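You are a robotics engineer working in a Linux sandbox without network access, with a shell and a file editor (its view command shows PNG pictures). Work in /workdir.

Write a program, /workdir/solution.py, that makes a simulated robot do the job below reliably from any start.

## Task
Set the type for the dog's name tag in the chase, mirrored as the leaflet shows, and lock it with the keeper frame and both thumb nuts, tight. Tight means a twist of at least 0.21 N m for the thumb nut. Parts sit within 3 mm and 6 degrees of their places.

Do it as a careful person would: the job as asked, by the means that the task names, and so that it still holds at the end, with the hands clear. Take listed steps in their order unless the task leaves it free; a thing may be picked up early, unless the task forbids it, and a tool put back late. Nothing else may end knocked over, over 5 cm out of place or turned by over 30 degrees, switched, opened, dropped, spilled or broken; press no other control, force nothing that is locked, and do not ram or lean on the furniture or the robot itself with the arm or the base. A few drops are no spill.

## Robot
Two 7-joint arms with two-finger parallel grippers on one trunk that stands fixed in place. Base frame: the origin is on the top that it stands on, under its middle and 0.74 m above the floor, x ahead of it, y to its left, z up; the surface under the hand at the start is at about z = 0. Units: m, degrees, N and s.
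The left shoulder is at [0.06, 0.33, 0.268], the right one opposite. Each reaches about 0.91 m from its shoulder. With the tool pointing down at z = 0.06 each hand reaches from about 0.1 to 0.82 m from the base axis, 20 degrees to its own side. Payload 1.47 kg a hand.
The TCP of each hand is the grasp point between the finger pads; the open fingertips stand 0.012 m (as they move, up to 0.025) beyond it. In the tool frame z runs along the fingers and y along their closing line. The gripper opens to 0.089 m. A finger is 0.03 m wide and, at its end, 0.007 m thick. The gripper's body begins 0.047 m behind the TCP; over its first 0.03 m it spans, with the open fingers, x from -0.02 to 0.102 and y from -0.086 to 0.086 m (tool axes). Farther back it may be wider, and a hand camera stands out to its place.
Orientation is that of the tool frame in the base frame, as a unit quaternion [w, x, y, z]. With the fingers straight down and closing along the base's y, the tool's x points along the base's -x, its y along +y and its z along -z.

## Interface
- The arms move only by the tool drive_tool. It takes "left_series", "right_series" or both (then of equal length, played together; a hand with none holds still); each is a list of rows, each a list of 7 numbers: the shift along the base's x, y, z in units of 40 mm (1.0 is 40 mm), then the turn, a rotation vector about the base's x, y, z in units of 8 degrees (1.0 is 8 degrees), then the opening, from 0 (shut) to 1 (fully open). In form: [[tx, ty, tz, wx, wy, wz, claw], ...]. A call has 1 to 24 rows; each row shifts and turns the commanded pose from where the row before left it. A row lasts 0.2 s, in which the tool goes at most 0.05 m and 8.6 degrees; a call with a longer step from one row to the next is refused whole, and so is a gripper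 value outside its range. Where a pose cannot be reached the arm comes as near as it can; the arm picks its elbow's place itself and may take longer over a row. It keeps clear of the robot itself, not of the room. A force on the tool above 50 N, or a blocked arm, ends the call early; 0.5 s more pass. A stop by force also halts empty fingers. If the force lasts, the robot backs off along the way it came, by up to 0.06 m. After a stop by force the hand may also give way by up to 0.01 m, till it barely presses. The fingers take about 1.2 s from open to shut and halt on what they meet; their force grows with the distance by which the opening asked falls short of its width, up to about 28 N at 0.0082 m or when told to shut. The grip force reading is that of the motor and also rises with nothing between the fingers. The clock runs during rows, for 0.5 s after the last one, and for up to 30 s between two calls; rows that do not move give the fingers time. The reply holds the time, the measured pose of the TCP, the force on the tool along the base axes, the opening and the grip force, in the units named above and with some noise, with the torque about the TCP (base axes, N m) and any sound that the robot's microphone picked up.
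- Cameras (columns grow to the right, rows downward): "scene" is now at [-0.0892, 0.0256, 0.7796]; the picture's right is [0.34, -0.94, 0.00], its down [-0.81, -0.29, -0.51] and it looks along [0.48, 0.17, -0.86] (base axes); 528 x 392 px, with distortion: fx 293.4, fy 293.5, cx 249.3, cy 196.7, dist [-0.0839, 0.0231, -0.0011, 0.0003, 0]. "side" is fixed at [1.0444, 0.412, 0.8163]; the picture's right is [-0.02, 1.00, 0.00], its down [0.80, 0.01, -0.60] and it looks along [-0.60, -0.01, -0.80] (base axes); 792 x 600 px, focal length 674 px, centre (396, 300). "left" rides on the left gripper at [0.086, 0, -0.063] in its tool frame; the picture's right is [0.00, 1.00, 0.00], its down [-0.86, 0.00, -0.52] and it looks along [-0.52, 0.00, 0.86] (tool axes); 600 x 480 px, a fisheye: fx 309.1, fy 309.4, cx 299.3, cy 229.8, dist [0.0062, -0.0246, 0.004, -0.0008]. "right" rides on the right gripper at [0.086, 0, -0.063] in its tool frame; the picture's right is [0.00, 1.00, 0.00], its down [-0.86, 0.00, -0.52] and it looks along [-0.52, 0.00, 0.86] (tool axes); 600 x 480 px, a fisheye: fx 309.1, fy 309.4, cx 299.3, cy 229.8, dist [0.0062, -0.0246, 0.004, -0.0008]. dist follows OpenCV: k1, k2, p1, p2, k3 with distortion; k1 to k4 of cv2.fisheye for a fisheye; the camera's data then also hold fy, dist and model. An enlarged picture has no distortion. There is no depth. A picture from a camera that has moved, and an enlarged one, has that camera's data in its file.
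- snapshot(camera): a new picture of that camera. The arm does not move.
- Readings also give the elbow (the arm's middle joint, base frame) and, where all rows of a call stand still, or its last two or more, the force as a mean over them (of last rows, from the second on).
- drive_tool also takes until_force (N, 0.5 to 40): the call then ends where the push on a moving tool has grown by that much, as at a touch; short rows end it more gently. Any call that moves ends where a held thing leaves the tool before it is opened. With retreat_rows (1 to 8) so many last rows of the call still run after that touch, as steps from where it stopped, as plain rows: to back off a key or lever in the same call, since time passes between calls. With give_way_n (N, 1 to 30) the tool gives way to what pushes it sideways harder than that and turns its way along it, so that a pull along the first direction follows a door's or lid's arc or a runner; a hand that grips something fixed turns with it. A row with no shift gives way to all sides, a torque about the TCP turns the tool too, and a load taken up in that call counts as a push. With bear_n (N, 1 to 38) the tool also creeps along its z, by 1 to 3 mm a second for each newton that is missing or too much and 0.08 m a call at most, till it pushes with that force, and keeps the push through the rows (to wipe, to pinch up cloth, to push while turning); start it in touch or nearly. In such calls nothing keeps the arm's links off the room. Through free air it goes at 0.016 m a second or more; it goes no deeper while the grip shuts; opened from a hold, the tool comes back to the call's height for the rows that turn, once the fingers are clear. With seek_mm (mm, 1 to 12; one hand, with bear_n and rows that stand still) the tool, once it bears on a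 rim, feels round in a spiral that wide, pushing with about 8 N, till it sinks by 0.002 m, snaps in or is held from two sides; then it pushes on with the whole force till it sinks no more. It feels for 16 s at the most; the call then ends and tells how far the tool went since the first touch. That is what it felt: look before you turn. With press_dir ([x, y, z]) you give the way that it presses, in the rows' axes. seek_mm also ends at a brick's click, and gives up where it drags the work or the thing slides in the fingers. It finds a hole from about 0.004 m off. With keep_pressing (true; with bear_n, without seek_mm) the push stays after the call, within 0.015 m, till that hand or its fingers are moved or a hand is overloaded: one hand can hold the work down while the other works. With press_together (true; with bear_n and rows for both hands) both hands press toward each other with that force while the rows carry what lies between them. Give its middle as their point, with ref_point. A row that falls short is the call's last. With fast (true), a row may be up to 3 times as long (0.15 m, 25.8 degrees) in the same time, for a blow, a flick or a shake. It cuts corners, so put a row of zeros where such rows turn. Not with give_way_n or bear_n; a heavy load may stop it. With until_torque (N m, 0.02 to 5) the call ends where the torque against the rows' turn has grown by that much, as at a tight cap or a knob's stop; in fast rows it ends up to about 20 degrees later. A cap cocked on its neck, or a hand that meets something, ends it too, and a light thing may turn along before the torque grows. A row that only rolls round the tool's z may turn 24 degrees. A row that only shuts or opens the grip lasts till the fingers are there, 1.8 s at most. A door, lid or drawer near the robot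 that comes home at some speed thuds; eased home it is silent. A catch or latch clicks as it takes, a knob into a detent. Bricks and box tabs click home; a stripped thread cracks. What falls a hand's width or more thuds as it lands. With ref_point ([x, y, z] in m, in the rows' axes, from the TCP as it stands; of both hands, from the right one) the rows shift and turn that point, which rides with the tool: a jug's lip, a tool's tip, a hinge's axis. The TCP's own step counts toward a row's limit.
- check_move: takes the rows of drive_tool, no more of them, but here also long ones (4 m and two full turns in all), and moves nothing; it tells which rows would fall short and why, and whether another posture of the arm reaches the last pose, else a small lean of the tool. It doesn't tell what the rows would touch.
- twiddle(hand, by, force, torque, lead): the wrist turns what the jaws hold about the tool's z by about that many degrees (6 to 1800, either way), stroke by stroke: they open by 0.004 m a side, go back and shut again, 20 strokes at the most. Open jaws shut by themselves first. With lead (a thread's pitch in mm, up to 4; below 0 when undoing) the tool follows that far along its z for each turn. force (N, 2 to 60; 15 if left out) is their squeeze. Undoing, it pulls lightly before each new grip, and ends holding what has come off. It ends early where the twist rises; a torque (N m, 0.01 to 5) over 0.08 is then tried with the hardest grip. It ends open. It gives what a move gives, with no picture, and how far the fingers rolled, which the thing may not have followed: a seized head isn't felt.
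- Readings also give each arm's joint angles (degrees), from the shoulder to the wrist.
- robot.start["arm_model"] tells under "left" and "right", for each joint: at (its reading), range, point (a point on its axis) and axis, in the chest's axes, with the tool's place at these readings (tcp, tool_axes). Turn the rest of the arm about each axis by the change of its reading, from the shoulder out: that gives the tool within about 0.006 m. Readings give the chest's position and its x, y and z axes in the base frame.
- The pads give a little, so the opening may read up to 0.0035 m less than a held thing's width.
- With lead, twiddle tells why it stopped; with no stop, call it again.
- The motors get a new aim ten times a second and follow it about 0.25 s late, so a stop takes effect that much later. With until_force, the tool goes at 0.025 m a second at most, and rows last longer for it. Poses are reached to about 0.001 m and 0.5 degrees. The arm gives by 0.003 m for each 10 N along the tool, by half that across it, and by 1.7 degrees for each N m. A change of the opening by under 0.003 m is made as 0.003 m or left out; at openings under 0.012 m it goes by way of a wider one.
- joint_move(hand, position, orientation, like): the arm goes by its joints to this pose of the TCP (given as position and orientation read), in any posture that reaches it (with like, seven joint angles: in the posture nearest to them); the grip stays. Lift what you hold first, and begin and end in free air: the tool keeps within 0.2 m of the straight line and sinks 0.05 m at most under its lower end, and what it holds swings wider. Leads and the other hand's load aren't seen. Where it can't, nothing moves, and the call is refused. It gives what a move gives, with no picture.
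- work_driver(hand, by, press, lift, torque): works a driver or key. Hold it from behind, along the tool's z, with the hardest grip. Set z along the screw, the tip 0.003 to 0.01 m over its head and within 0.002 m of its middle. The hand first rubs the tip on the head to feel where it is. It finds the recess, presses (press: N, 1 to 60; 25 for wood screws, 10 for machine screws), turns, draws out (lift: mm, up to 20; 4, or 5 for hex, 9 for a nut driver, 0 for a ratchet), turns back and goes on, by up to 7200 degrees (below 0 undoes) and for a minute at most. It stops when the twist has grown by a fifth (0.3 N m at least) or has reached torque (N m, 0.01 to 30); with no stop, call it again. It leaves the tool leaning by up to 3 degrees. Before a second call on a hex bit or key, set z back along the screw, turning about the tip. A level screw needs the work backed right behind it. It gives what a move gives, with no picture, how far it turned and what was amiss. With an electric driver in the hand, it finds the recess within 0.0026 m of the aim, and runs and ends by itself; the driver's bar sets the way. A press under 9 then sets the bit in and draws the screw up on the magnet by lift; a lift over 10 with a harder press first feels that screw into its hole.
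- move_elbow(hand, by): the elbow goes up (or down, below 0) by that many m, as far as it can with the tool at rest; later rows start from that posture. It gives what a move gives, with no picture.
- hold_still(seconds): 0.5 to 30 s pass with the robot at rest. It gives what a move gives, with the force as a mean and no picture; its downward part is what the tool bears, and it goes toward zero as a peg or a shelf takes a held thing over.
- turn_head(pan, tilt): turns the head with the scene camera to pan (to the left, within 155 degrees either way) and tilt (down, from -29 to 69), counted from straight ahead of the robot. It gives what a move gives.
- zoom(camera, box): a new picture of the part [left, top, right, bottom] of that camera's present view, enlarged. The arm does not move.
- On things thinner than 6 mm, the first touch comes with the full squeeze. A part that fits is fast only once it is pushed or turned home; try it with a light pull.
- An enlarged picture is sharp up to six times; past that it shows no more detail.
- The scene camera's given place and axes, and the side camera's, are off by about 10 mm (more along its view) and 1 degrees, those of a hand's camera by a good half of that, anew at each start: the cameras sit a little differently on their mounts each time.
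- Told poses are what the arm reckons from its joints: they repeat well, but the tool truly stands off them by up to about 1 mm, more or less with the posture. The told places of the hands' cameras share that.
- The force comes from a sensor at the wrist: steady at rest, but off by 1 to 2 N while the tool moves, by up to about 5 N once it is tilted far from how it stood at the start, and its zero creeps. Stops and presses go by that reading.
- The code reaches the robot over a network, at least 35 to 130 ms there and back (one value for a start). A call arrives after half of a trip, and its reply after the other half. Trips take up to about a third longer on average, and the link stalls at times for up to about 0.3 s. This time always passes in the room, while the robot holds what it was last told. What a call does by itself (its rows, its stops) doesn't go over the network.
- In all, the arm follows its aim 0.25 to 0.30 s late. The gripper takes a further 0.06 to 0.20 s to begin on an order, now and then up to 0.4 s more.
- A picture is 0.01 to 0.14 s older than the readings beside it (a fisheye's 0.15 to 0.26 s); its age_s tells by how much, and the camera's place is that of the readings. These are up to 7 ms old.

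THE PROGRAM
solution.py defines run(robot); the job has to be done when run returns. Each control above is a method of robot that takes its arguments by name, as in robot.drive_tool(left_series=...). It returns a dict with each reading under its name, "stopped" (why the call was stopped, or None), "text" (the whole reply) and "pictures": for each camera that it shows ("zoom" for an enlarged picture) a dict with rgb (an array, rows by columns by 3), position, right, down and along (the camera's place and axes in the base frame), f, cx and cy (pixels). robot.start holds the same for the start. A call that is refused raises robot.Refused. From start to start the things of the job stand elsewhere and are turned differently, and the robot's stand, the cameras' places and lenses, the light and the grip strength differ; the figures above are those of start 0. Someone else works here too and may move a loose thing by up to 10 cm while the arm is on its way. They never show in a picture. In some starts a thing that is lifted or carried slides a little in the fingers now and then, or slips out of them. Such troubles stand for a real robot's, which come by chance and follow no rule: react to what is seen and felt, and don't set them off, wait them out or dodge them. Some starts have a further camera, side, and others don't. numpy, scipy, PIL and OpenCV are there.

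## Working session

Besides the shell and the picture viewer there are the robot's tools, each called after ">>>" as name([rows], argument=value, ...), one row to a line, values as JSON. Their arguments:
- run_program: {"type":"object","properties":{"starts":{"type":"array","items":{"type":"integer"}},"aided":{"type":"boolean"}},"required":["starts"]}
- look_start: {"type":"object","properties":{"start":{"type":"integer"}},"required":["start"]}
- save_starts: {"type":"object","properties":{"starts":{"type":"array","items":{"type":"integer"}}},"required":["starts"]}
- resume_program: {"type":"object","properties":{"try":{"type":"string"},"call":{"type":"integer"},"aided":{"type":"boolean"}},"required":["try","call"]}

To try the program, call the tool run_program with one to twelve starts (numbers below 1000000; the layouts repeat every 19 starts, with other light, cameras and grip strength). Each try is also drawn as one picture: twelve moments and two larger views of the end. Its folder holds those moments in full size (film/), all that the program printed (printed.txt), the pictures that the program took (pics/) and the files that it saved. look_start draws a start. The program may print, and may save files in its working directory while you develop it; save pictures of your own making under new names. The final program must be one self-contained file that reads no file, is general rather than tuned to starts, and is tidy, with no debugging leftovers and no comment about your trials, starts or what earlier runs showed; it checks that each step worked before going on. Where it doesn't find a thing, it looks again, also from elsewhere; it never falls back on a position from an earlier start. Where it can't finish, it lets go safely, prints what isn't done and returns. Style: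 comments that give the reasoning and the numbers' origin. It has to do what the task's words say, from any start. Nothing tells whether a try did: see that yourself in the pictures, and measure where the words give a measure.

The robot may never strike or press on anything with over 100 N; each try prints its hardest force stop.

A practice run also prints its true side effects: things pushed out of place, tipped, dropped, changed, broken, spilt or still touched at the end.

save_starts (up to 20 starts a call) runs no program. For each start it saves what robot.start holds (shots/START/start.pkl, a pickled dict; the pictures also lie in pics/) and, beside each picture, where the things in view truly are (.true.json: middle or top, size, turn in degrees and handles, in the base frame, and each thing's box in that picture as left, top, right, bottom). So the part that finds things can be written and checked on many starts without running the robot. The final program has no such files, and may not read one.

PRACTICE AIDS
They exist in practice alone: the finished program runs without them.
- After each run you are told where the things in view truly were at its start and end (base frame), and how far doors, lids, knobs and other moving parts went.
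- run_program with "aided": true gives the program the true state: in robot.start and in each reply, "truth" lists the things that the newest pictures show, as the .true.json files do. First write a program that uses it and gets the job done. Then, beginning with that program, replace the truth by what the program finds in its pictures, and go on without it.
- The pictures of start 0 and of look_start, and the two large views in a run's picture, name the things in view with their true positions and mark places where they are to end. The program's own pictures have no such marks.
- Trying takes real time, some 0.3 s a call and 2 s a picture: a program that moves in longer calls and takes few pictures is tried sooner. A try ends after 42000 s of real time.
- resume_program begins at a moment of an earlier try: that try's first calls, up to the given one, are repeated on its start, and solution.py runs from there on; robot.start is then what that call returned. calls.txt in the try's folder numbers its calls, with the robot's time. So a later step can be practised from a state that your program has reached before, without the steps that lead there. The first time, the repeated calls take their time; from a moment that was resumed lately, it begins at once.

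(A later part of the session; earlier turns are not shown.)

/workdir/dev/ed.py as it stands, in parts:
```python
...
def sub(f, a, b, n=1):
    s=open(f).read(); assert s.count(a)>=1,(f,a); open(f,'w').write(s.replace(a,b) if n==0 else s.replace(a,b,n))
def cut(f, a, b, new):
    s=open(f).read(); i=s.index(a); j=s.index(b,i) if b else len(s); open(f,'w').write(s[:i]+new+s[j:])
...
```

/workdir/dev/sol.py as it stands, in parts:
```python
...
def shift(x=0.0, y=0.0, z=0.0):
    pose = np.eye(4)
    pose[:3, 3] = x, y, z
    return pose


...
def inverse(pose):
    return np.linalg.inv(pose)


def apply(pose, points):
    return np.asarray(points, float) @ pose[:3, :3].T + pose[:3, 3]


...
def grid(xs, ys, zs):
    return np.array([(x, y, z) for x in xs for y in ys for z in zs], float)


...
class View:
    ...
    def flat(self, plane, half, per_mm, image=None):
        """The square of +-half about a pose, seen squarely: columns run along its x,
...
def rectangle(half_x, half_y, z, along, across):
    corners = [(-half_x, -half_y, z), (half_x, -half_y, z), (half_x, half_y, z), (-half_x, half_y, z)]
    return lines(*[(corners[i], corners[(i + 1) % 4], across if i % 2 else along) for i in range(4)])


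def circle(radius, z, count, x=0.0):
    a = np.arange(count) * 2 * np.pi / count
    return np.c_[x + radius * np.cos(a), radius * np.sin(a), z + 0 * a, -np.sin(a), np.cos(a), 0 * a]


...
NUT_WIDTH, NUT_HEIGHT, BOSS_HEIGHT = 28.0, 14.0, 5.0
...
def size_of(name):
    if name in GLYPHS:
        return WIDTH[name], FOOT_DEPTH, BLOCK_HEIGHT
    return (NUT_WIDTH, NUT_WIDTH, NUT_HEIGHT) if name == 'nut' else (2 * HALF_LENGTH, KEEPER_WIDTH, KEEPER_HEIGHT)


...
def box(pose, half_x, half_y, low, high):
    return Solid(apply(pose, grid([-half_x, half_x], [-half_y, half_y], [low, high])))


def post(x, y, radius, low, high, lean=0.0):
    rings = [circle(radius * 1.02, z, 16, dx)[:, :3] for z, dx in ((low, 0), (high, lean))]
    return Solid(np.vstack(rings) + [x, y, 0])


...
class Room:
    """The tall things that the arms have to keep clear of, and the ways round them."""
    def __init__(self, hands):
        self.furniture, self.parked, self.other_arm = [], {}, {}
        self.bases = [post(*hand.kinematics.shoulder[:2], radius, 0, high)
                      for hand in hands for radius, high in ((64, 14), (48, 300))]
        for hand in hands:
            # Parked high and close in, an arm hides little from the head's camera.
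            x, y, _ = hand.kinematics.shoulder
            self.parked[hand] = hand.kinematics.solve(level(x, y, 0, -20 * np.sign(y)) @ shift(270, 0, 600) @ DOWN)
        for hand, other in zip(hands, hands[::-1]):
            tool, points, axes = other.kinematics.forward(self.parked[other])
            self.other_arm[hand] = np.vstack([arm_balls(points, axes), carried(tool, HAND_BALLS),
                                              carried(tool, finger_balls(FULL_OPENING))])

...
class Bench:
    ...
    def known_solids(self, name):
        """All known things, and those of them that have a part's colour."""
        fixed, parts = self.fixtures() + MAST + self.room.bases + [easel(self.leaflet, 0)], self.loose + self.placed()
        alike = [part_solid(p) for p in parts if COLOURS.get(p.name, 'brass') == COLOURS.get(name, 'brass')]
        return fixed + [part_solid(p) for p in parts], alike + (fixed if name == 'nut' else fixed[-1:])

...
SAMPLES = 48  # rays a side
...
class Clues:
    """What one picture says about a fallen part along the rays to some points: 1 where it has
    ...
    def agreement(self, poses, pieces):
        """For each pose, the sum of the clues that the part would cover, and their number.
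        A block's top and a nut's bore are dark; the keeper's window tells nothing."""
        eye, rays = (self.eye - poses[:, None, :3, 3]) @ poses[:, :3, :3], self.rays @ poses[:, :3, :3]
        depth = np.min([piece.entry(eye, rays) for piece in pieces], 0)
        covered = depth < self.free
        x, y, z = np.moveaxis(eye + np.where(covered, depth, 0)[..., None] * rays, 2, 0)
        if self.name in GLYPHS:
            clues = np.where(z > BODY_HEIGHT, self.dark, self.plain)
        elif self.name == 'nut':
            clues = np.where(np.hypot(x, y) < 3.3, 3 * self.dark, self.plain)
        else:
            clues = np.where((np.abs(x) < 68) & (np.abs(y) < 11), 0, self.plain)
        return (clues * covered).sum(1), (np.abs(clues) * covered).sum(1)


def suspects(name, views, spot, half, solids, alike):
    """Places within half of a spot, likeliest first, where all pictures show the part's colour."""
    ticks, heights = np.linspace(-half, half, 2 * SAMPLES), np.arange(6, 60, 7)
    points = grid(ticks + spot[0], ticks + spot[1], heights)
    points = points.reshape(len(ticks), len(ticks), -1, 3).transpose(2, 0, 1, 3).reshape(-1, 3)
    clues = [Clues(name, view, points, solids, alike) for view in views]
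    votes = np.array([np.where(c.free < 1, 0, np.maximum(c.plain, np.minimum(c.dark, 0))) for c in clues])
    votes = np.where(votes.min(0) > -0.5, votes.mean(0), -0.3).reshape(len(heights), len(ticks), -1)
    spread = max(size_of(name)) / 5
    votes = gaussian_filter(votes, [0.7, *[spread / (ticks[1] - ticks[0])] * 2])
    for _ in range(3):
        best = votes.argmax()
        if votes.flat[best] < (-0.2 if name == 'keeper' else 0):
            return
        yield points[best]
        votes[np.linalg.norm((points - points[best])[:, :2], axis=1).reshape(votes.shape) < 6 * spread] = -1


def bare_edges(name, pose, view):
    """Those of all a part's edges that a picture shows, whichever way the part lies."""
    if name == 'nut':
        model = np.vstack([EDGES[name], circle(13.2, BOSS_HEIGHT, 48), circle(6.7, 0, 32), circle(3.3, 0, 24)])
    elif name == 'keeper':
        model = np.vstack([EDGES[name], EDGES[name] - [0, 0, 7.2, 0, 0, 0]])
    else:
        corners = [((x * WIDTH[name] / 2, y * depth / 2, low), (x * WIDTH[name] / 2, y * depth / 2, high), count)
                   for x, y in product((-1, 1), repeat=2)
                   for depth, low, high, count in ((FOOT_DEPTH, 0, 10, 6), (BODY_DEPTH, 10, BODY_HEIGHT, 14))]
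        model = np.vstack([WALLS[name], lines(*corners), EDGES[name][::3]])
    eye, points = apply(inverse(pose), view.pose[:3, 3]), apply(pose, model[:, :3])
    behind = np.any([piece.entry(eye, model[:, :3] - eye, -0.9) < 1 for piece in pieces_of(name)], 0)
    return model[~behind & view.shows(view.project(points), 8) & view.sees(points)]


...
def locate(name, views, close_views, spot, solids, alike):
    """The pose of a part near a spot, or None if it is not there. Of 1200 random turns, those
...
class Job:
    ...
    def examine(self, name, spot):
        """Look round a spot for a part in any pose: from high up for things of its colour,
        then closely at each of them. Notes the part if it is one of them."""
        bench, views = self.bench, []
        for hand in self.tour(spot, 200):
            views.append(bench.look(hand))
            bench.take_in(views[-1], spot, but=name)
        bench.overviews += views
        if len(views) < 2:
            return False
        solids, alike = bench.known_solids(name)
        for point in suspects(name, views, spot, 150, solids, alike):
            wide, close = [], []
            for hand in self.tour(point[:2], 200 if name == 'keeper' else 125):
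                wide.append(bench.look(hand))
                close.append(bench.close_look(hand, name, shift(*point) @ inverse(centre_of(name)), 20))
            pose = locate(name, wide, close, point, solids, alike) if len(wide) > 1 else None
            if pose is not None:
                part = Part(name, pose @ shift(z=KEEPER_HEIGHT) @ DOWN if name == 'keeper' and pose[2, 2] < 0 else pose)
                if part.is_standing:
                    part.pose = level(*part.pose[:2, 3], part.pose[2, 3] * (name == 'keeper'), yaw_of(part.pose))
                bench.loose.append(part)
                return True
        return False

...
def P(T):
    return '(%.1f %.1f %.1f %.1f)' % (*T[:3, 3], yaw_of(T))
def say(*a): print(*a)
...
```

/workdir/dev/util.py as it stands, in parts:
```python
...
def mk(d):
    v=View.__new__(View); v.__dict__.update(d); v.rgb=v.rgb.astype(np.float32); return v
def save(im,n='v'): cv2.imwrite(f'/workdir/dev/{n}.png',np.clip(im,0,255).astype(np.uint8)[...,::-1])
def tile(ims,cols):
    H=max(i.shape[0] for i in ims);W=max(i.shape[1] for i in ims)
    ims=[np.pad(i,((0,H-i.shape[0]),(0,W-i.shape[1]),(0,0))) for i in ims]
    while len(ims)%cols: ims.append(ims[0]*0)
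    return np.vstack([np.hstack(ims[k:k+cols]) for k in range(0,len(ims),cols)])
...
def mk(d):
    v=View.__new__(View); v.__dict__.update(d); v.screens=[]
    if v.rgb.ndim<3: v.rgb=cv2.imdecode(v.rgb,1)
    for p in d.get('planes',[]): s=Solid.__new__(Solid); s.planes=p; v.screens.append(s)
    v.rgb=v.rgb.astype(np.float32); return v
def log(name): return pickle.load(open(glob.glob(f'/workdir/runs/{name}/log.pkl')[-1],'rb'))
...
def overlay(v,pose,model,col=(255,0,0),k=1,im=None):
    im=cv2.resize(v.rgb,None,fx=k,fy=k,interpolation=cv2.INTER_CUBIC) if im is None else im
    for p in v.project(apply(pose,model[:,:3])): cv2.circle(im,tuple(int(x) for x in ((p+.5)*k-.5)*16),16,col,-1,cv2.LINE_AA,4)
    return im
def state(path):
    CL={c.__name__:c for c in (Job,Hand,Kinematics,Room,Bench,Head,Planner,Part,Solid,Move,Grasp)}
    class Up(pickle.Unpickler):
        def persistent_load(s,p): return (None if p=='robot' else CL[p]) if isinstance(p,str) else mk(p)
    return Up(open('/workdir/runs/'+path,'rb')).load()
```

```bash
cd /workdir; cat dev/r5.py dev/dbg.py dev/util.py dev/ed.py dev/fall2.py dev/build.sh
```

```text
import traceback, sys, io, os, json, re
def run(robot):
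    global say
    t=time.time(); out=open('say.txt','w'); now=[0]; calls=[0]
    cfg=json.load(open('/workdir/dev/cfg.json')); start=re.search(r'start(\d+)',os.getcwd()).group(1)
    def say(*a): print('[%d %.0fs L%d]'%(calls[0],now[0],len(LOG)),*a,file=out,flush=True)
    class Spy:
        Refused=robot.Refused; start=robot.start
        def __getattr__(s,k):
            def f(**kw):
                calls[0]+=1
                try: r=getattr(robot,k)(**kw)
                except robot.Refused as e: say('  REFUSED',k,str(e)[:150],{a:np.round(b,3).tolist() for a,b in kw.items() if a in('like','position','orientation')}); raise
                now[0]=r.get('time_s',now[0])
                if r.get('heard'): say('  SOUND',k,r['heard'])
                if r.get('stopped') and 'as much as was asked' not in r['stopped'] and 'amount asked' not in r['stopped']: say('  STOP',k,r['stopped'][:150])
                return r
            return f
    spy=Spy()
    _look=Bench.look
    def look(self,hand,*a):
        v=_look(self,hand,*a); keep('/'.join(sys._getframe(k).f_code.co_name for k in (1,2,3)),v,hand.pose); return v
    Bench.look=look
    _init=Trouble.__init__
    def init(s,*a): _init(s,*a); say('  TROUBLE',*a)
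    Trouble.__init__=init
    CL={c.__name__:c for c in (Job,Hand,Kinematics,Room,Bench,Head,Planner,Part,Solid,Move,Grasp)}
    class Pk(pickle.Pickler):
        def persistent_id(s,o):
            if o is spy: return 'robot'
            if isinstance(o,type) and o.__name__ in CL: return o.__name__
            if isinstance(o,View): keep('',o); return LOG.pop()[1]
    class Up(pickle.Unpickler):
        def persistent_load(s,p):
            if isinstance(p,str): return spy if p=='robot' else CL[p]
            v=View.__new__(View); v.__dict__.update(p); v.screens=[]; v.rgb=cv2.imdecode(v.rgb,1).astype(np.float32); return v
    _adv=Job.advance
    def adv(self):
        Pk(open('state_%d.pkl'%calls[0],'wb')).dump(self); say('ADV',len(self.bench.seated),'lost' if self.bench.lost else '', 'doubt' if self.doubt else ''); return _adv(self)
    Job.advance=adv
    # deliberate drops, to try the recovery: [step, moment, tilt]
    drops=cfg.get('drops',{}).get(start,[]); rng=np.random.default_rng(int(start))
    def maybe(self,move,moment,place=None):
        for d in drops:
            if d[0]==len(self.bench.seated) and d[1]==moment:
                drops.remove(d); h=move.hand
                if place is not None:
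                    goal=move.tool(self.bench.chase@shift(z=RISE)@place)
                    if moment=='mid': goal=shift(*(self.bench.chase[:3,:3]@[d[3],d[4],0]))@goal
                    self.travel(h,goal,move.load)
                a=rng.uniform(0,6.28); c=shift(*(move.pose@centre_of(move.name))[:3,3])
                h.move(shift(z=d[2]/3)@h.pose,shift(z=d[2]/3)@c@turn(d[2]*np.cos(a),d[2]*np.sin(a))@inverse(c)@h.pose)
                say('  DROP',d); h.grip(move.grasp.opening+10); h.rest(4); h.grip(0); raise Trouble('dropped on purpose')
    _pick=Job.pick
    def pick(self,part,move,v):
        _pick(self,part,move,v)
        if move.final:
            maybe(self,move,'lift'); place=inverse(self.bench.chase)@move.goal; maybe(self,move,'hover',place); maybe(self,move,'mid',place)
    Job.pick=pick
    _low=Job.lower_into
    def low(self,move,chase,place,st,*a):
        if any(d[0]==len(self.bench.seated) and d[1]=='low' for d in drops): move.hand.move(move.tool(chase@shift(z=st)@place)); maybe(self,move,'low')
        _low(self,move,chase,place,st,*a)
    Job.lower_into=low
    try:
        if cfg.get('resume'):
            j=Up(open(cfg['resume'],'rb')).load(); calls[0]=int(re.search(r'state_(\d+)',cfg['resume']).group(1))
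        else:
            j=Job(spy); j.get_ready(); say('chase',P(j.bench.chase),P(j.bench.leaflet),[(inverse(CAMERA_MOUNT)@h.mount)[:3,3] for h in j.hands])
            j.survey(); say(P(j.bench.leaflet),[(p.name,P(p.pose),round(p.score,2)) for p in j.bench.loose])
        if cfg.get('until'): del STEPS[cfg['until']:]
        j.work(); j.finish(); print('DONE',len(j.bench.seated),j.undone)
    except Exception: traceback.print_exc(file=sys.stdout,limit=-3)
    finally: dump(); print('real',round(time.time()-t))


# ---- development helpers (never in the final file)
import pickle, time
np.set_printoptions(suppress=True, precision=2, linewidth=200)
LOG = []
def keep(n, v, extra=None):
    d = {k: x for k, x in v.__dict__.items() if k not in ('masks', 'screens')}
    d['rgb'] = cv2.imencode('.jpg', v.rgb.astype(np.uint8), [cv2.IMWRITE_JPEG_QUALITY, 96, cv2.IMWRITE_JPEG_SAMPLING_FACTOR, cv2.IMWRITE_JPEG_SAMPLING_FACTOR_444])[1]
    d['planes'] = [s.planes for s in v.screens]
    LOG.append((n, d, extra))
def dump():
    pickle.dump(LOG, open('log.pkl', 'wb'))
def P(T):
    return '(%.1f %.1f %.1f %.1f)' % (*T[:3, 3], yaw_of(T))
def say(*a): print(*a)
def snap(job): pass
import pickle,glob,json,sys
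from sol import *
np.set_printoptions(suppress=True,precision=2,linewidth=160)
def mk(d):
    v=View.__new__(View); v.__dict__.update(d); v.rgb=v.rgb.astype(np.float32); return v
def save(im,n='v'): cv2.imwrite(f'/workdir/dev/{n}.png',np.clip(im,0,255).astype(np.uint8)[...,::-1])
def tile(ims,cols):
    H=max(i.shape[0] for i in ims);W=max(i.shape[1] for i in ims)
    ims=[np.pad(i,((0,H-i.shape[0]),(0,W-i.shape[1]),(0,0))) for i in ims]
    while len(ims)%cols: ims.append(ims[0]*0)
    return np.vstack([np.hstack(ims[k:k+cols]) for k in range(0,len(ims),cols)])
def truth(s):
    T={}
    for f in glob.glob(f'/workdir/shots/{s%19}/pics/*.true.json'):
        for t in json.load(open(f))['things']: T[(t['name'],tuple(t['centre']))]=t
    out=[]
    for t in T.values():
        n=t['name'].replace(' block','').replace('letter ','').replace('thumb ','').replace(' frame','')
        out.append((n.upper() if len(n)==1 else n,level(t['centre'][0]*1000,t['centre'][1]*1000,t['foot_top_z'][0]*1000,t['yaw'])))
    return out
def start(s): return pickle.load(open(f'/workdir/shots/{s}/start.pkl','rb'))
def mk(d):
    v=View.__new__(View); v.__dict__.update(d); v.screens=[]
    if v.rgb.ndim<3: v.rgb=cv2.imdecode(v.rgb,1)
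    for p in d.get('planes',[]): s=Solid.__new__(Solid); s.planes=p; v.screens.append(s)
    v.rgb=v.rgb.astype(np.float32); return v
def log(name): return pickle.load(open(glob.glob(f'/workdir/runs/{name}/log.pkl')[-1],'rb'))
def P(T): return '(%.1f %.1f %.1f %.1f)' % (*T[:3, 3], yaw_of(T))
def overlay(v,pose,model,col=(255,0,0),k=1,im=None):
    im=cv2.resize(v.rgb,None,fx=k,fy=k,interpolation=cv2.INTER_CUBIC) if im is None else im
    for p in v.project(apply(pose,model[:,:3])): cv2.circle(im,tuple(int(x) for x in ((p+.5)*k-.5)*16),16,col,-1,cv2.LINE_AA,4)
    return im
def state(path):
    CL={c.__name__:c for c in (Job,Hand,Kinematics,Room,Bench,Head,Planner,Part,Solid,Move,Grasp)}
    class Up(pickle.Unpickler):
        def persistent_load(s,p): return (None if p=='robot' else CL[p]) if isinstance(p,str) else mk(p)
    return Up(open('/workdir/runs/'+path,'rb')).load()
import os
os.chdir('/workdir')
def sub(f, a, b, n=1):
    s=open(f).read(); assert s.count(a)>=1,(f,a); open(f,'w').write(s.replace(a,b) if n==0 else s.replace(a,b,n))
def cut(f, a, b, new):
    s=open(f).read(); i=s.index(a); j=s.index(b,i) if b else len(s); open(f,'w').write(s[:i]+new+s[j:])
A='src/a_core.py'; R='src/b_arm.py'; D='src/d_plan.py'; B='src/e_bench.py'; T='src/f_task.py'; F='src/e_fallen.py'; V='src/c_vision.py'
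from util import *
L=log(sys.argv[1]); ims=[]
for i in map(int,sys.argv[2:]):
    v=mk(L[i][1]); print(i,L[i][0]); ims.append(cv2.resize(v.rgb,(400,int(400*v.rgb.shape[0]/v.rgb.shape[1]))))
save(tile(ims,3))
#!/bin/bash
cd /workdir; cat src/*.py "$@" > solution.py; python3 -m py_compile solution.py && cat src/*.py dev/dbg.py > dev/sol.py
```

```bash
cd /workdir; ls runs/039_start39 | head -50; grep -n "" runs/039_start39/say.txt | grep -v "ways\|chase (\|tracked" | sed -n '60,150p' | cut -c1-200
```

```text
calls.txt
film
film.png
log.pkl
pics
printed.txt
say.txt
solution.py
state_110.pkl
state_131.pkl
state_1482.pkl
state_156.pkl
state_1562.pkl
state_175.pkl
state_200.pkl
state_218.pkl
state_2302.pkl
state_244.pkl
state_263.pkl
state_278.pkl
state_307.pkl
state_330.pkl
state_360.pkl
state_368.pkl
state_395.pkl
state_421.pkl
state_450.pkl
state_477.pkl
state_498.pkl
state_518.pkl
state_540.pkl
state_558.pkl
90:[327 406s L75]   DROP [4, 'low', 0]
91:[330 411s L75]   TROUBLE dropped on purpose
92:[330 411s L75] ADV 4  
93:[330 411s L75]   recover 22.0 (265.7 -221.1 65.6 -44.8)
94:[334 419s L75]   down True [-0.37 -0.46 14.49] [0.1 0.6 0.4]
96:[360 460s L84]   suspect [191.07  30.14   6.  ] [194.05  31.87  17.29] [0. 0. 1.] 0.72 0.65
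97:[360 460s L84] ADV 4  doubt
98:[365 483s L85]   set bone (0.7 0.0 0.0 0.3) 1.0
99:[366 483s L86]   set E (0.6 -0.2 0.0 0.4) 0.78
100:[367 483s L87]   set L (0.8 -0.5 0.0 0.4) 0.8
101:[368 483s L88]   set P (1.1 -0.2 0.0 0.3) 1.0
102:[368 483s L88] ADV 4  
103:[374 489s L90] A left [ 7.6   0.   38.57  0.   -0.   -1.   21.7 ] 30 True (258.1 -212.8 12.0 -44.8) [0. 0. 1.]
104:[376 494s L91]   at grasp (194.1 31.3 0.0 -21.4) (194.0 31.2 0.0 -21.4) 0.98
105:[379 497s L92]   gripped 22.0 (0.5 0.0 0.7 -0.2) 0.98
112:[391 510s L98]   in False (-0.3 -1.0 -0.9 0.4) [0.02 0.81 0.38]
113:[392 512s L98]   slid False (-1.1 -0.6 -1.3 0.4)
114:[395 516s L99]   set A (-0.6 -0.2 0.0 -0.2) 0.92
115:[395 516s L99] ADV 5  
116:[407 535s L103] M left [ 0.   14.77 40.85 -0.   -0.71 -0.71 20.6 ] 43 False (365.3 -164.2 0.0 75.2) [0. 0. 1.]
117:[409 542s L104]   at grasp (45.6 -74.8 0.0 -104.8) (45.8 -74.9 -0.4 -104.8) 0.99
118:[412 546s L105]   gripped 20.8 (0.1 -0.4 0.3 0.3) 0.99
119:[419 564s L105]   down True [-0.14 -0.86 -1.17] [0.6 0.3 0.9]
120:[421 567s L105] ADV 5  
121:[429 578s L107] M right [ 6.6  -0.   38.57  0.    0.   -1.   21.7 ] 29 True (272.3 -226.9 12.0 -44.8) [0. 0. 1.]
122:[431 583s L108]   at grasp (364.6 -164.8 0.0 75.8) (364.6 -164.7 0.1 75.5) 0.99
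123:[434 586s L109]   gripped 22.0 (0.0 0.1 -0.3 0.0) 1.0
130:[446 603s L115]   in True (0.4 1.1 0.5 -0.3) [-0.2 -0.3  0. ]
131:[447 605s L115]   slid False (-0.4 0.9 1.2 -0.4)
132:[450 608s L116]   set M (-0.3 0.6 0.0 0.3) 1.0
133:[450 608s L116] ADV 6  
134:[457 617s L118] paw left [ 6.1   0.   38.57  0.   -0.   -1.   21.7 ] 29 True (287.6 -242.0 12.0 -44.8) [0. 0. 1.]
135:[459 621s L119]   at grasp (342.7 -68.6 0.0 -165.4) (342.5 -68.7 0.6 -165.3) 0.97
136:[462 625s L120]   gripped 22.0 (-0.1 0.1 0.6 0.1) 0.97
143:[474 639s L126]   in True (0.4 0.0 1.2 -0.1) [1.42 2.41 4.36]
144:[477 643s L127]   set paw (-0.4 -0.4 0.0 -0.0) 1.0
145:[477 643s L127] ADV 7  
146:[485 657s L129] keeper right [ 0.    0.   24.59  0.   -0.   -1.   50.  ] 0 False (248.0 29.9 0.0 105.2) [0. 0. 1.]
147:[487 668s L130]   at grasp (525.9 -347.9 11.9 142.9) (526.8 -348.4 11.9 142.8) 0.92
148:[490 672s L131]   gripped 50.0 (-0.8 -0.1 -0.4 -0.1) 0.89
149:[496 686s L131]   down True [-0.04 -0.37  1.28] [ 0.  -0.1 -1.8]
150:[498 689s L131] ADV 7  
151:[506 699s L133] keeper left [ 0.    0.   24.59  0.   -0.   -1.   50.  ] 36 True (248.7 -203.4 22.0 -44.8) [0. 0. 1.]
152:[508 706s L134]   at grasp (246.6 28.7 0.8 -74.5) (246.6 29.1 0.8 -74.3) 0.94
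153:[511 710s L135]   gripped 50.0 (-0.2 0.0 0.1 -0.1) 0.95
154:[515 718s L135]   DROP [7, 'hover', 10]
155:[518 723s L135]   TROUBLE dropped on purpose
156:[518 723s L135] ADV 7  
157:[518 723s L135]   recover 0.0 (247.7 -199.5 111.8 -45.0)
159:[540 760s L144]   suspect [ 215.57 -167.33   27.  ] [ 247.71 -203.52   25.85] [0. 0. 1.] 0.87 0.91
160:[540 760s L144] ADV 7  doubt
161:[540 760s L144] ADV 8  doubt
162:[540 760s L144] ADV 8  
163:[546 772s L146] nut left [ 0.    0.   27.76  0.   -0.   -1.   28.  ] 15 True (178.0 -133.1 30.0 -4.8) [0. 0. 1.]
164:[548 777s L147]   at grasp (316.8 -126.7 0.0 0.0) (316.8 -126.6 -0.0 0.0) 0.99
165:[551 780s L148]   gripped 28.0 (-0.2 0.0 0.1 0.0) 1.0
166:[555 788s L148]   DROP [8, 'hover', 25]
167:[558 793s L148]   TROUBLE dropped on purpose
168:[558 793s L148] ADV 8  
169:[558 793s L148]   recover 0.0 (184.0 -138.5 125.7 -2.3)
170:[580 827s L155]   REFUSED joint_move it found no way there; nothing moved {'position': [-0.027, -0.281, 0.113], 'orientation': [0.216, 0.0, 0.976, -0.0], 'like': [165.252, -52.797, 0.0, 175.331, -
171:[582 829s L155]   REFUSED joint_move it found no way there; nothing moved {'position': [-0.027, -0.281, 0.113], 'orientation': [0.216, 0.0, 0.976, -0.0], 'like': [165.252, -52.797, 0.0, 175.331, -
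172:[583 829s L155]   REFUSED joint_move it found no way there; nothing moved {'position': [-0.026, -0.275, 0.113], 'orientation': [0.217, 0.064, 0.974, -0.014], 'like': [157.826, -51.449, 2.2, 174.76
174:[583 829s L155]   suspect [  25.28 -280.74   55.  ] [  -0.19 -267.     64.52] [-0.84  0.35  0.42] 0.99 0.33
176:[598 864s L161]   suspect [303.18  19.26  48.  ] [312.14  40.25  19.32] [-0.66  0.66  0.36] 0.29 0.38
178:[610 897s L167]   suspect [  85.28 -280.74   55.  ] [  78.58 -268.06   84.21] [0.61 0.79 0.01] 0.89 0.2
180:[634 957s L176]   suspect [ 105.04 -280.81   55.  ] [  96.91 -294.05   70.5 ] [-0.79 -0.59 -0.13] 0.44 0.21
182:[646 987s L182]   suspect [ 117.67 -312.39   48.  ] [ 119.78 -312.55   33.81] [0.8  0.18 0.57] 0.46 0.35
184:[658 1022s L188]   suspect [ 111.36 -347.13   27.  ] [ 119.36 -345.39   34.1 ] [ 0.85 -0.23  0.48] 0.53 0.27
185:[963 1218s L191]   REFUSED joint_move it found no way there; nothing moved {'position': [0.149, -0.283, 0.113], 'orientation': [0.0, 0.976, 0.0, -0.216], 'like': [14.141, -52.367, 0.0, 175.148, 5.
186:[965 1220s L191]   REFUSED joint_move it found no way there; nothing moved {'position': [0.149, -0.283, 0.113], 'orientation': [0.0, 0.976, 0.0, -0.216], 'like': [14.141, -52.367, 0.0, 175.148, 5.
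187:[967 1221s L191]   REFUSED joint_move it found no way there; nothing moved {'position': [0.149, -0.283, 0.113], 'orientation': [0.0, 0.976, 0.0, -0.216], 'like': [14.141, -52.367, 0.0, 175.148, 5.
189:[975 1227s L195]   suspect [  96.32 -282.63   55.  ] [  87.97 -256.1    77.85] [0.43 0.73 0.54] 0.37 0.22
190:[984 1250s L199]   REFUSED joint_move it found no way there; nothing moved {'position': [0.158, -0.341, 0.113], 'orientation': [-0.056, 0.943, -0.253, -0.209], 'like': [-18.131, -52.689, 0.0, 175.
191:[986 1252s L199]   REFUSED joint_move it found no way there; nothing moved {'position': [0.158, -0.341, 0.113], 'orientation': [-0.056, 0.943, -0.253, -0.209], 'like': [-18.131, -52.689, 0.0, 175.
192:[988 1253s L199]   REFUSED joint_move it found no way there; nothing moved {'position': [0.158, -0.341, 0.113], 'orientation': [-0.056, 0.943, -0.253, -0.209], 'like': [-18.131, -52.689, 0.0, 175.
194:[988 1253s L199]   suspect [ 112.11 -314.21   34.  ] [ 119.43 -302.02   43.88] [-0.59 -0.35 -0.73] 0.4 0.24
195:[989 1253s L199]   REFUSED joint_move it found no way there; nothing moved {'position': [0.107, -0.25, 0.113], 'orientation': [0.056, 0.943, 0.253, -0.209], 'like': [44.16, -55.687, 0.0, 176.428, 
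196:[990 1253s L199]   REFUSED joint_move it found no way there; nothing moved {'position': [0.14, -0.28, 0.113], 'orientation': [0.02, 0.972, 0.094, -0.213], 'like': [21.18, -54.243, 0.2, 175.814, 4.
197:[992 1270s L199]   REFUSED joint_move it found no way there; nothing moved {'position': [0.14, -0.28, 0.113], 'orientation': [0.02, 0.972, 0.094, -0.213], 'like': [21.18, -54.243, 0.2, 175.814, 4.
199:[1000 1276s L203]   suspect [  61.58 -276.32   27.  ] [  74.88 -249.42   56.18] [0.07 0.8  0.6 ] 0.53 0.24
201:[1023 1328s L212]   suspect [311.05  36.32  20.  ] [312.67  41.05  20.02] [-0.75  0.63 -0.17] 0.2 0.33
202:[1035 1368s L218]   suspect [ 210. -150.   55.] [ 213.74 -163.6    21.73] [-0.81 -0.2  -0.55] 0.0 0.0
203:[1057 1427s L225]   REFUSED joint_move it found no way there; nothing moved {'position': [0.187, -0.339, 0.113], 'orientation': [-0.001, 0.977, 0.001, -0.214], 'like': [-0.668, -41.329, -1.85, 170
205:[1063 1438s L227]   suspect [ -20.53 -320.53   27.  ] [ -19.59 -319.66   31.83] [ 0.41 -0.59 -0.69] 0.64 0.34
206:[1071 1467s L231]   TROUBLE there is no free way
208:[1071 1467s L231]   suspect [-112.11 -317.37    6.  ] [-121.93 -330.28   19.55] [0.67 0.67 0.3 ] 0.38 0.46
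210:[1086 1508s L237]   suspect [ -58.42 -377.37    6.  ] [ -49.17 -385.85   15.25] [-0.47 -0.37 -0.8 ] -0.88 0.24
211:[1102 1566s L241]   TROUBLE there is no free way
213:[1117 1595s L246]   suspect [-14.21 -67.89  55.  ] [ -5.75 -44.93  37.86] [0.08 0.72 0.69] 0.06 0.28
215:[1137 1649s L252]   suspect [ 14.21 -48.95  41.  ] [ 10.92 -41.85  34.45] [ 0.29 -0.96 -0.02] -0.18 0.21
```

```bash
cd /workdir/dev; python3 fall2.py 039_start39 152 153 154 155 156 157 158 159 160 161
```

```text
152 look/close_look/examine
153 look/examine/find
154 look/close_look/examine
155 look/examine/find
156 look/close_look/examine
157 look/examine/find
158 look/close_look/examine
159 look/examine/find
160 look/close_look/examine
161 look/examine/find
```

View /workdir/dev/v.png

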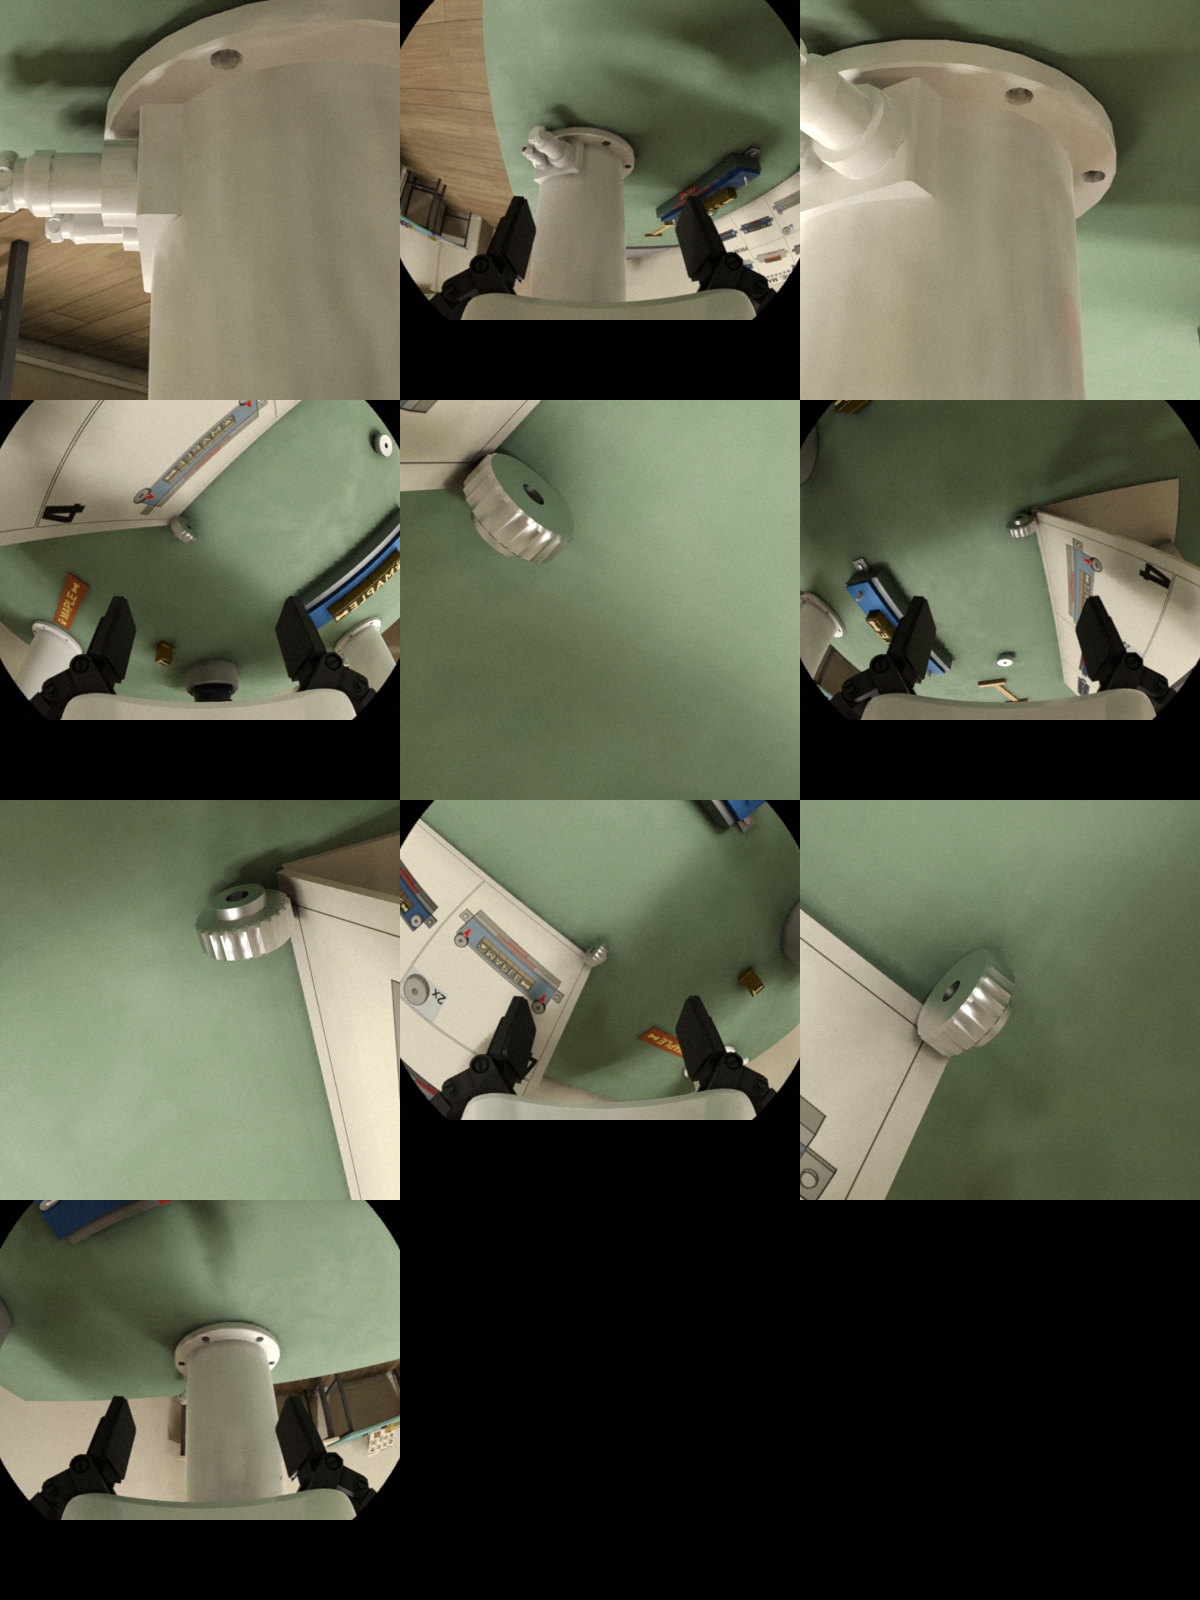

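```bash
cd /workdir/dev; cat > t1.py <<'E'
from util import *
L=log('039_start39'); j=state('039_start39/state_558.pkl'); ims=[]
print([h.kinematics.shoulder for h in j.hands])
x,y,_=j.hands[1].kinematics.shoulder
M=np.vstack([circle(64,0,40),circle(64,8,40),*[circle(48,z,40) for z in (14,60,100,150)]])
B=np.vstack([rectangle(35,28,z,14,10) for z in (15,75)])
for i in (149,150,151,153,161,146+1):
    v=mk(L[i][1]); print(i,L[i][0]); im=overlay(v,shift(x,y),M); im=overlay(v,shift(x-80,y),B,(0,0,255),im=im); ims.append(im)
save(tile(ims[:6],3))
E
python3 t1.py
```

```text
[array([ 60. , 329.9, 268. ]), array([  60. , -330.1,  268. ])]
149 look/examine/find
150 look/examine/find
151 look/examine/find
153 look/examine/find
161 look/examine/find
147 look/close_look/grip_exactly
```

View /workdir/dev/v.png

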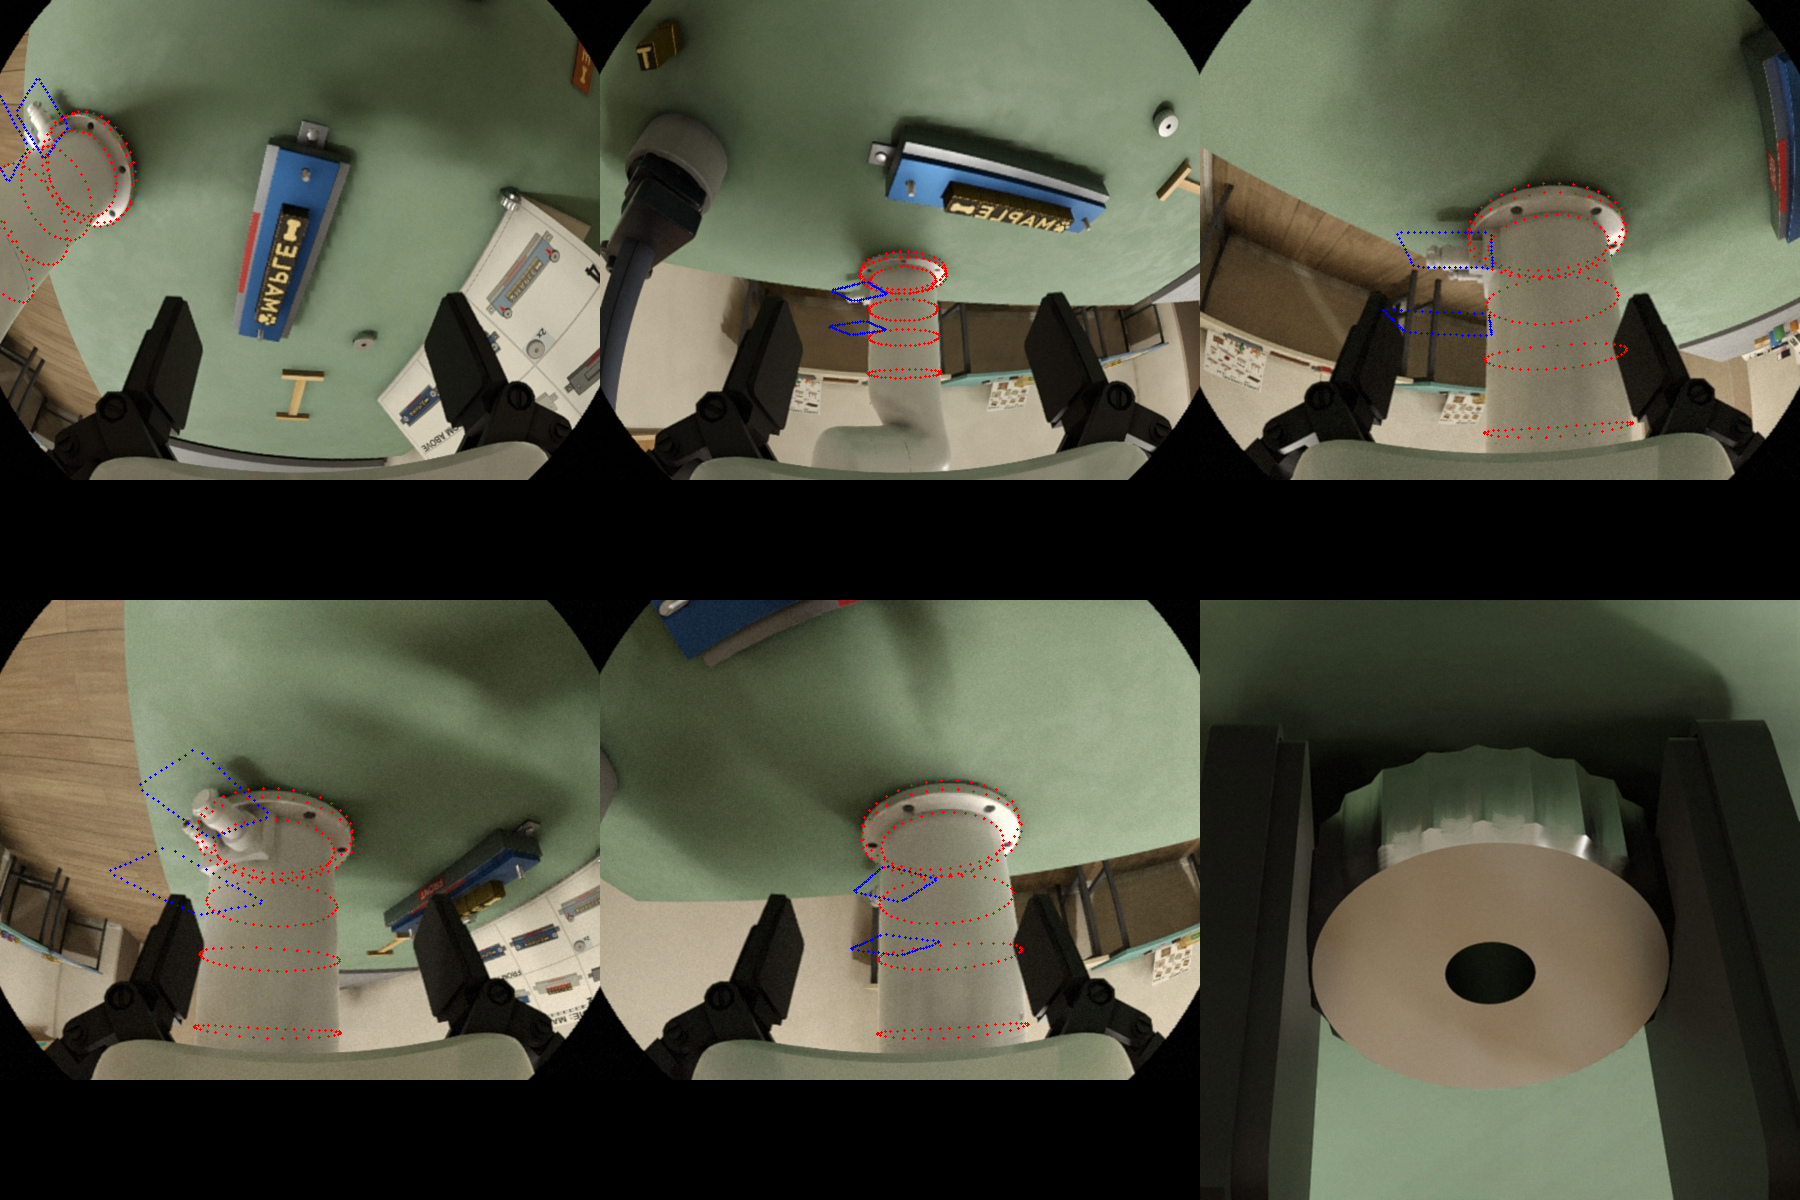

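```bash
cd /workdir; echo '{}' > dev/cfg.json; cp -r src src_bak3; cd dev; cat > e1.py <<'E'
from ed import *
sub(D,"""        self.bases = [post(*hand.kinematics.shoulder[:2], radius, 0, high)
                      for hand in hands for radius, high in ((64, 14), (48, 300))]
        for hand in hands:
            # Parked high and close in, an arm hides little from the head's camera.
            x, y, _ = hand.kinematics.shoulder
""","""        self.bases = []
        for hand in hands:
            x, y, _ = hand.kinematics.shoulder  # over its flange and column, with plugs at the back
            self.bases += [post(x, y, 64, 0, 14), post(x, y, 49, 0, 300), box(shift(x - 75, y), 40, 28, 12, 55)]
            # Parked high and close in, an arm hides little from the head's camera.
""")
sub(F,"""        A block's top and a nut's bore are dark; the keeper's window tells nothing.\"\"\"""",
"""        A block's top and a nut's bore are dark. The keeper's window tells nothing, and nor
        does the polished nut where it mirrors the table.\"\"\"""")
sub(F,"""            clues = np.where(np.hypot(x, y) < 3.3, 3 * self.dark, self.plain)
""","""            flat = (np.abs(z[..., None] - [0, BOSS_HEIGHT, NUT_HEIGHT]) < 0.01).any(-1)
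            normal = np.where(flat[..., None], [0, 0, 1], np.dstack([x, y, 0 * z]) / (np.hypot(x, y)[..., None] + 1e-9))
            mirrored = rays - 2 * (rays * normal).sum(-1, keepdims=True) * normal
            upward = (mirrored * poses[:, None, 2, :3]).sum(-1) > 0
            clues = np.where(np.hypot(x, y) < 3.3, 3 * self.dark, np.where(upward, self.plain, 0.3 * np.maximum(self.plain, 0)))
""")
cut(F,'def suspects(','def bare_edges','''def suspects(name, views, spot, half, solids, alike, chase):
    """Places within half of a spot, likeliest first, where all pictures show the part's colour.
    Only on the chase can a part's middle be over 27 mm high."""
    ticks, heights = np.linspace(-half, half, 2 * SAMPLES), np.arange(6, 60, 7)
    points = grid(ticks + spot[0], ticks + spot[1], heights)
    points = points.reshape(len(ticks), len(ticks), -1, 3).transpose(2, 0, 1, 3).reshape(-1, 3)
    clues = [Clues(name, view, points, solids, alike) for view in views]
    votes = np.array([np.where(c.free < 1, 0, np.maximum(c.plain, np.minimum(c.dark, 0))) for c in clues])
    possible = (points[:, 2] < 28) | (np.abs(apply(inverse(chase), points)[:, :2]) < [135, 55]).all(1)
    votes = np.where(possible & (votes.min(0) > -0.5), votes.mean(0), -0.3).reshape(len(heights), len(ticks), -1)
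    spread = max(size_of(name)) / 5
    votes = gaussian_filter(votes, [0.7, *[spread / (ticks[1] - ticks[0])] * 2])
    for _ in range(3):
        best = votes.argmax()
        say('  votes', points[best], votes.flat[best])
        if votes.flat[best] < (-0.2 if name == 'keeper' else 0):
            return
        yield points[best]
        votes[np.linalg.norm((points - points[best])[:, :2], axis=1).reshape(votes.shape) < 6 * spread] = -1


''')
sub(T,"suspects(name, views, spot, 150, solids, alike)","suspects(name, views, spot, 150, solids, alike, bench.chase)")
E
python3 e1.py; ./build.sh; cat > t2.py <<'E'
from util import *
import sol
L=log('039_start39'); j=state('039_start39/state_558.pkl'); b=j.bench
j.room.bases=Room(j.hands).bases
solids,alike=b.known_solids('nut')
for i in range(149,260):
    if 'examine' in L[i][0] or 'find' in L[i][0]: pass
print([(i,L[i][0].split('/')[1][:5]) for i in range(149,230)])
def V(*k): return [mk(L[i][1]) for i in k]
import time
for idx,spot in (((149,150,151),(184,-138)),):
    list(suspects('nut',V(*idx),np.array(spot,float),150,solids,alike,b.chase))
t=time.time()
p=locate('nut',V(155,157,159),V(156,158,160),np.array([303,19,20.]),solids,alike); print(time.time()-t)
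p=locate('nut',V(206,208,210),V(207,209,211),np.array([311,36,20.]),solids,alike)
print(P(b.leaflet))
E
python3 t2.py
```

```text
[(149, 'exami'), (150, 'exami'), (151, 'exami'), (152, 'close'), (153, 'exami'), (154, 'close'), (155, 'exami'), (156, 'close'), (157, 'exami'), (158, 'close'), (159, 'exami'), (160, 'close'), (161, 'exami'), (162, 'close'), (163, 'exami'), (164, 'close'), (165, 'exami'), (166, 'close'), (167, 'exami'), (168, 'exami'), (169, 'exami'), (170, 'exami'), (171, 'close'), (172, 'exami'), (173, 'close'), (174, 'exami'), (175, 'close'), (176, 'exami'), (177, 'close'), (178, 'exami'), (179, 'close'), (180, 'exami'), (181, 'close'), (182, 'exami'), (183, 'close'), (184, 'exami'), (185, 'close'), (186, 'exami'), (187, 'close'), (188, 'exami'), (189, 'exami'), (190, 'exami'), (191, 'exami'), (192, 'close'), (193, 'exami'), (194, 'close'), (195, 'exami'), (196, 'close'), (197, 'exami'), (198, 'close'), (199, 'exami'), (200, 'close'), (201, 'exami'), (202, 'close'), (203, 'exami'), (204, 'exami'), (205, 'exami'), (206, 'exami'), (207, 'close'), (208, 'exami'), (209, 'close'), (210, 'exami'), (211, 'close'), (212, 'exami'), (213, 'close'), (214, 'exami'), (215, 'close'), (216, 'exami'), (217, 'close'), (218, 'exami'), (219, 'exami'), (220, 'exami'), (221, 'exami'), (222, 'close'), (223, 'exami'), (224, 'close'), (225, 'exami'), (226, 'close'), (227, 'exami'), (228, 'close'), (229, 'exami')]
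  votes [  65.58 -265.89   20.  ] 0.08169331308937829
  votes [  94. -288.   20.] 0.07301183681083218
  votes [  34.   -278.53   20.  ] 0.06236526775651199
  ways [0.56 0.32]
  suspect [303.  19.  20.] [309.68  39.23  12.83] [ 0.73 -0.68  0.  ] 0.58 0.56
31.649832248687744
  ways [0.48 0.29]
  suspect [311.  36.  20.] [309.77  38.89  14.78] [ 0.73 -0.68  0.04] 0.79 0.48
(468.9 -88.8 0.0 -43.1)
```

```bash
cd /workdir/dev; cat > e1.py <<'E'
from ed import *
sub(F,"""    votes = np.array([np.where(c.free < 1, 0, np.maximum(c.plain, np.minimum(c.dark, 0))) for c in clues])
""","""    votes = np.array([np.where(c.free < 1, 0, np.maximum(c.plain, np.minimum(c.dark, 0))) for c in clues]).round()
""")
E
python3 e1.py; ./build.sh; cat > t2.py <<'E'
from util import *
import sol
L=log('039_start39'); j=state('039_start39/state_558.pkl'); b=j.bench
j.room.bases=Room(j.hands).bases
solids,alike=b.known_solids('nut')
def V(*k): return [mk(L[i][1]) for i in k]
def spot(idx):
    return np.mean([apply(L[i][2],[0,0,200])[:2] for i in idx],0)
for idx in ((149,150,151),(167,168,169),(188,189,190),(203,204,205),(218,219,220)):
  for half in 150,220:
    print(idx,spot(idx),half)
    list(suspects('nut',V(*idx),spot(idx),half,solids,alike,b.chase))
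E
python3 t2.py
```

```text
(149, 150, 151) [ 125.78 -191.65] 150
  votes [ -24.22 -341.65    6.  ] 0.0
  votes [   7.36 -329.02    6.  ] 0.0
  votes [  35.78 -310.07    6.  ] 0.0
(149, 150, 151) [ 125.78 -191.65] 220
  votes [ -94.22 -346.81    6.  ] 0.41196610317203014
  votes [ -94.22 -309.76   20.  ] 0.32452025877637214
  votes [ -61.8  -319.02   20.  ] 0.06029163271362206
(167, 168, 169) [ 248.16 -202.78] 150
  votes [ 319.21 -267.51   27.  ] 4.195394140922817e-05
  votes [  98.16 -352.78    6.  ] 0.0
  votes [  98.16 -318.04    6.  ] 0.0
(167, 168, 169) [ 248.16 -202.78] 220
  votes [ 315.32 -251.41   55.  ] 0.0011025534248976995
  votes [  28.16 -394.99    6.  ] 0.0
  votes [  28.16 -357.93    6.  ] 0.0
(188, 189, 190) [ 180.   -239.63] 150
  votes [ 304.74 -257.     55.  ] 0.0025674368299086208
  votes [  30.   -389.63    6.  ] 0.0
  votes [  30.  -354.9    6. ] 0.0
(188, 189, 190) [ 180.   -239.63] 220
  votes [  24.84 -459.63   13.  ] 0.33320590996911736
  votes [  34.11 -427.21   20.  ] 0.14793119486166983
  votes [ -12.21 -459.63   20.  ] 0.05986083992214962
(203, 204, 205) [179.81  -0.31] 150
  votes [310.87  36.01  20.  ] 0.33886499337635484
  votes [ 212.97 -150.31   55.  ] 0.16417182612427592
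  votes [ 184.55 -131.36    6.  ] 0.0
(203, 204, 205) [179.81  -0.31] 220
  votes [311.81  34.43  20.  ] 0.37747883405133154
  votes [ 284.02 -220.31   55.  ] 0.16609336311545408
  votes [ 237.71 -173.99   55.  ] 0.1233646676212633
(218, 219, 220) [ -59.57 -240.03] 150
  votes [-133.78 -311.09    6.  ] 0.31066769625871477
  votes [-102.21 -386.88    6.  ] 0.2989984363918787
  votes [ -89.57 -355.3     6.  ] 0.2903936647086435
(218, 219, 220) [ -59.57 -240.03] 220
  votes [-265.68 -460.03   20.  ] 0.7140420616000156
  votes [-279.57 -427.61   27.  ] 0.3637154599645869
  votes [-131.36 -316.45    6.  ] 0.32106426907312696
```

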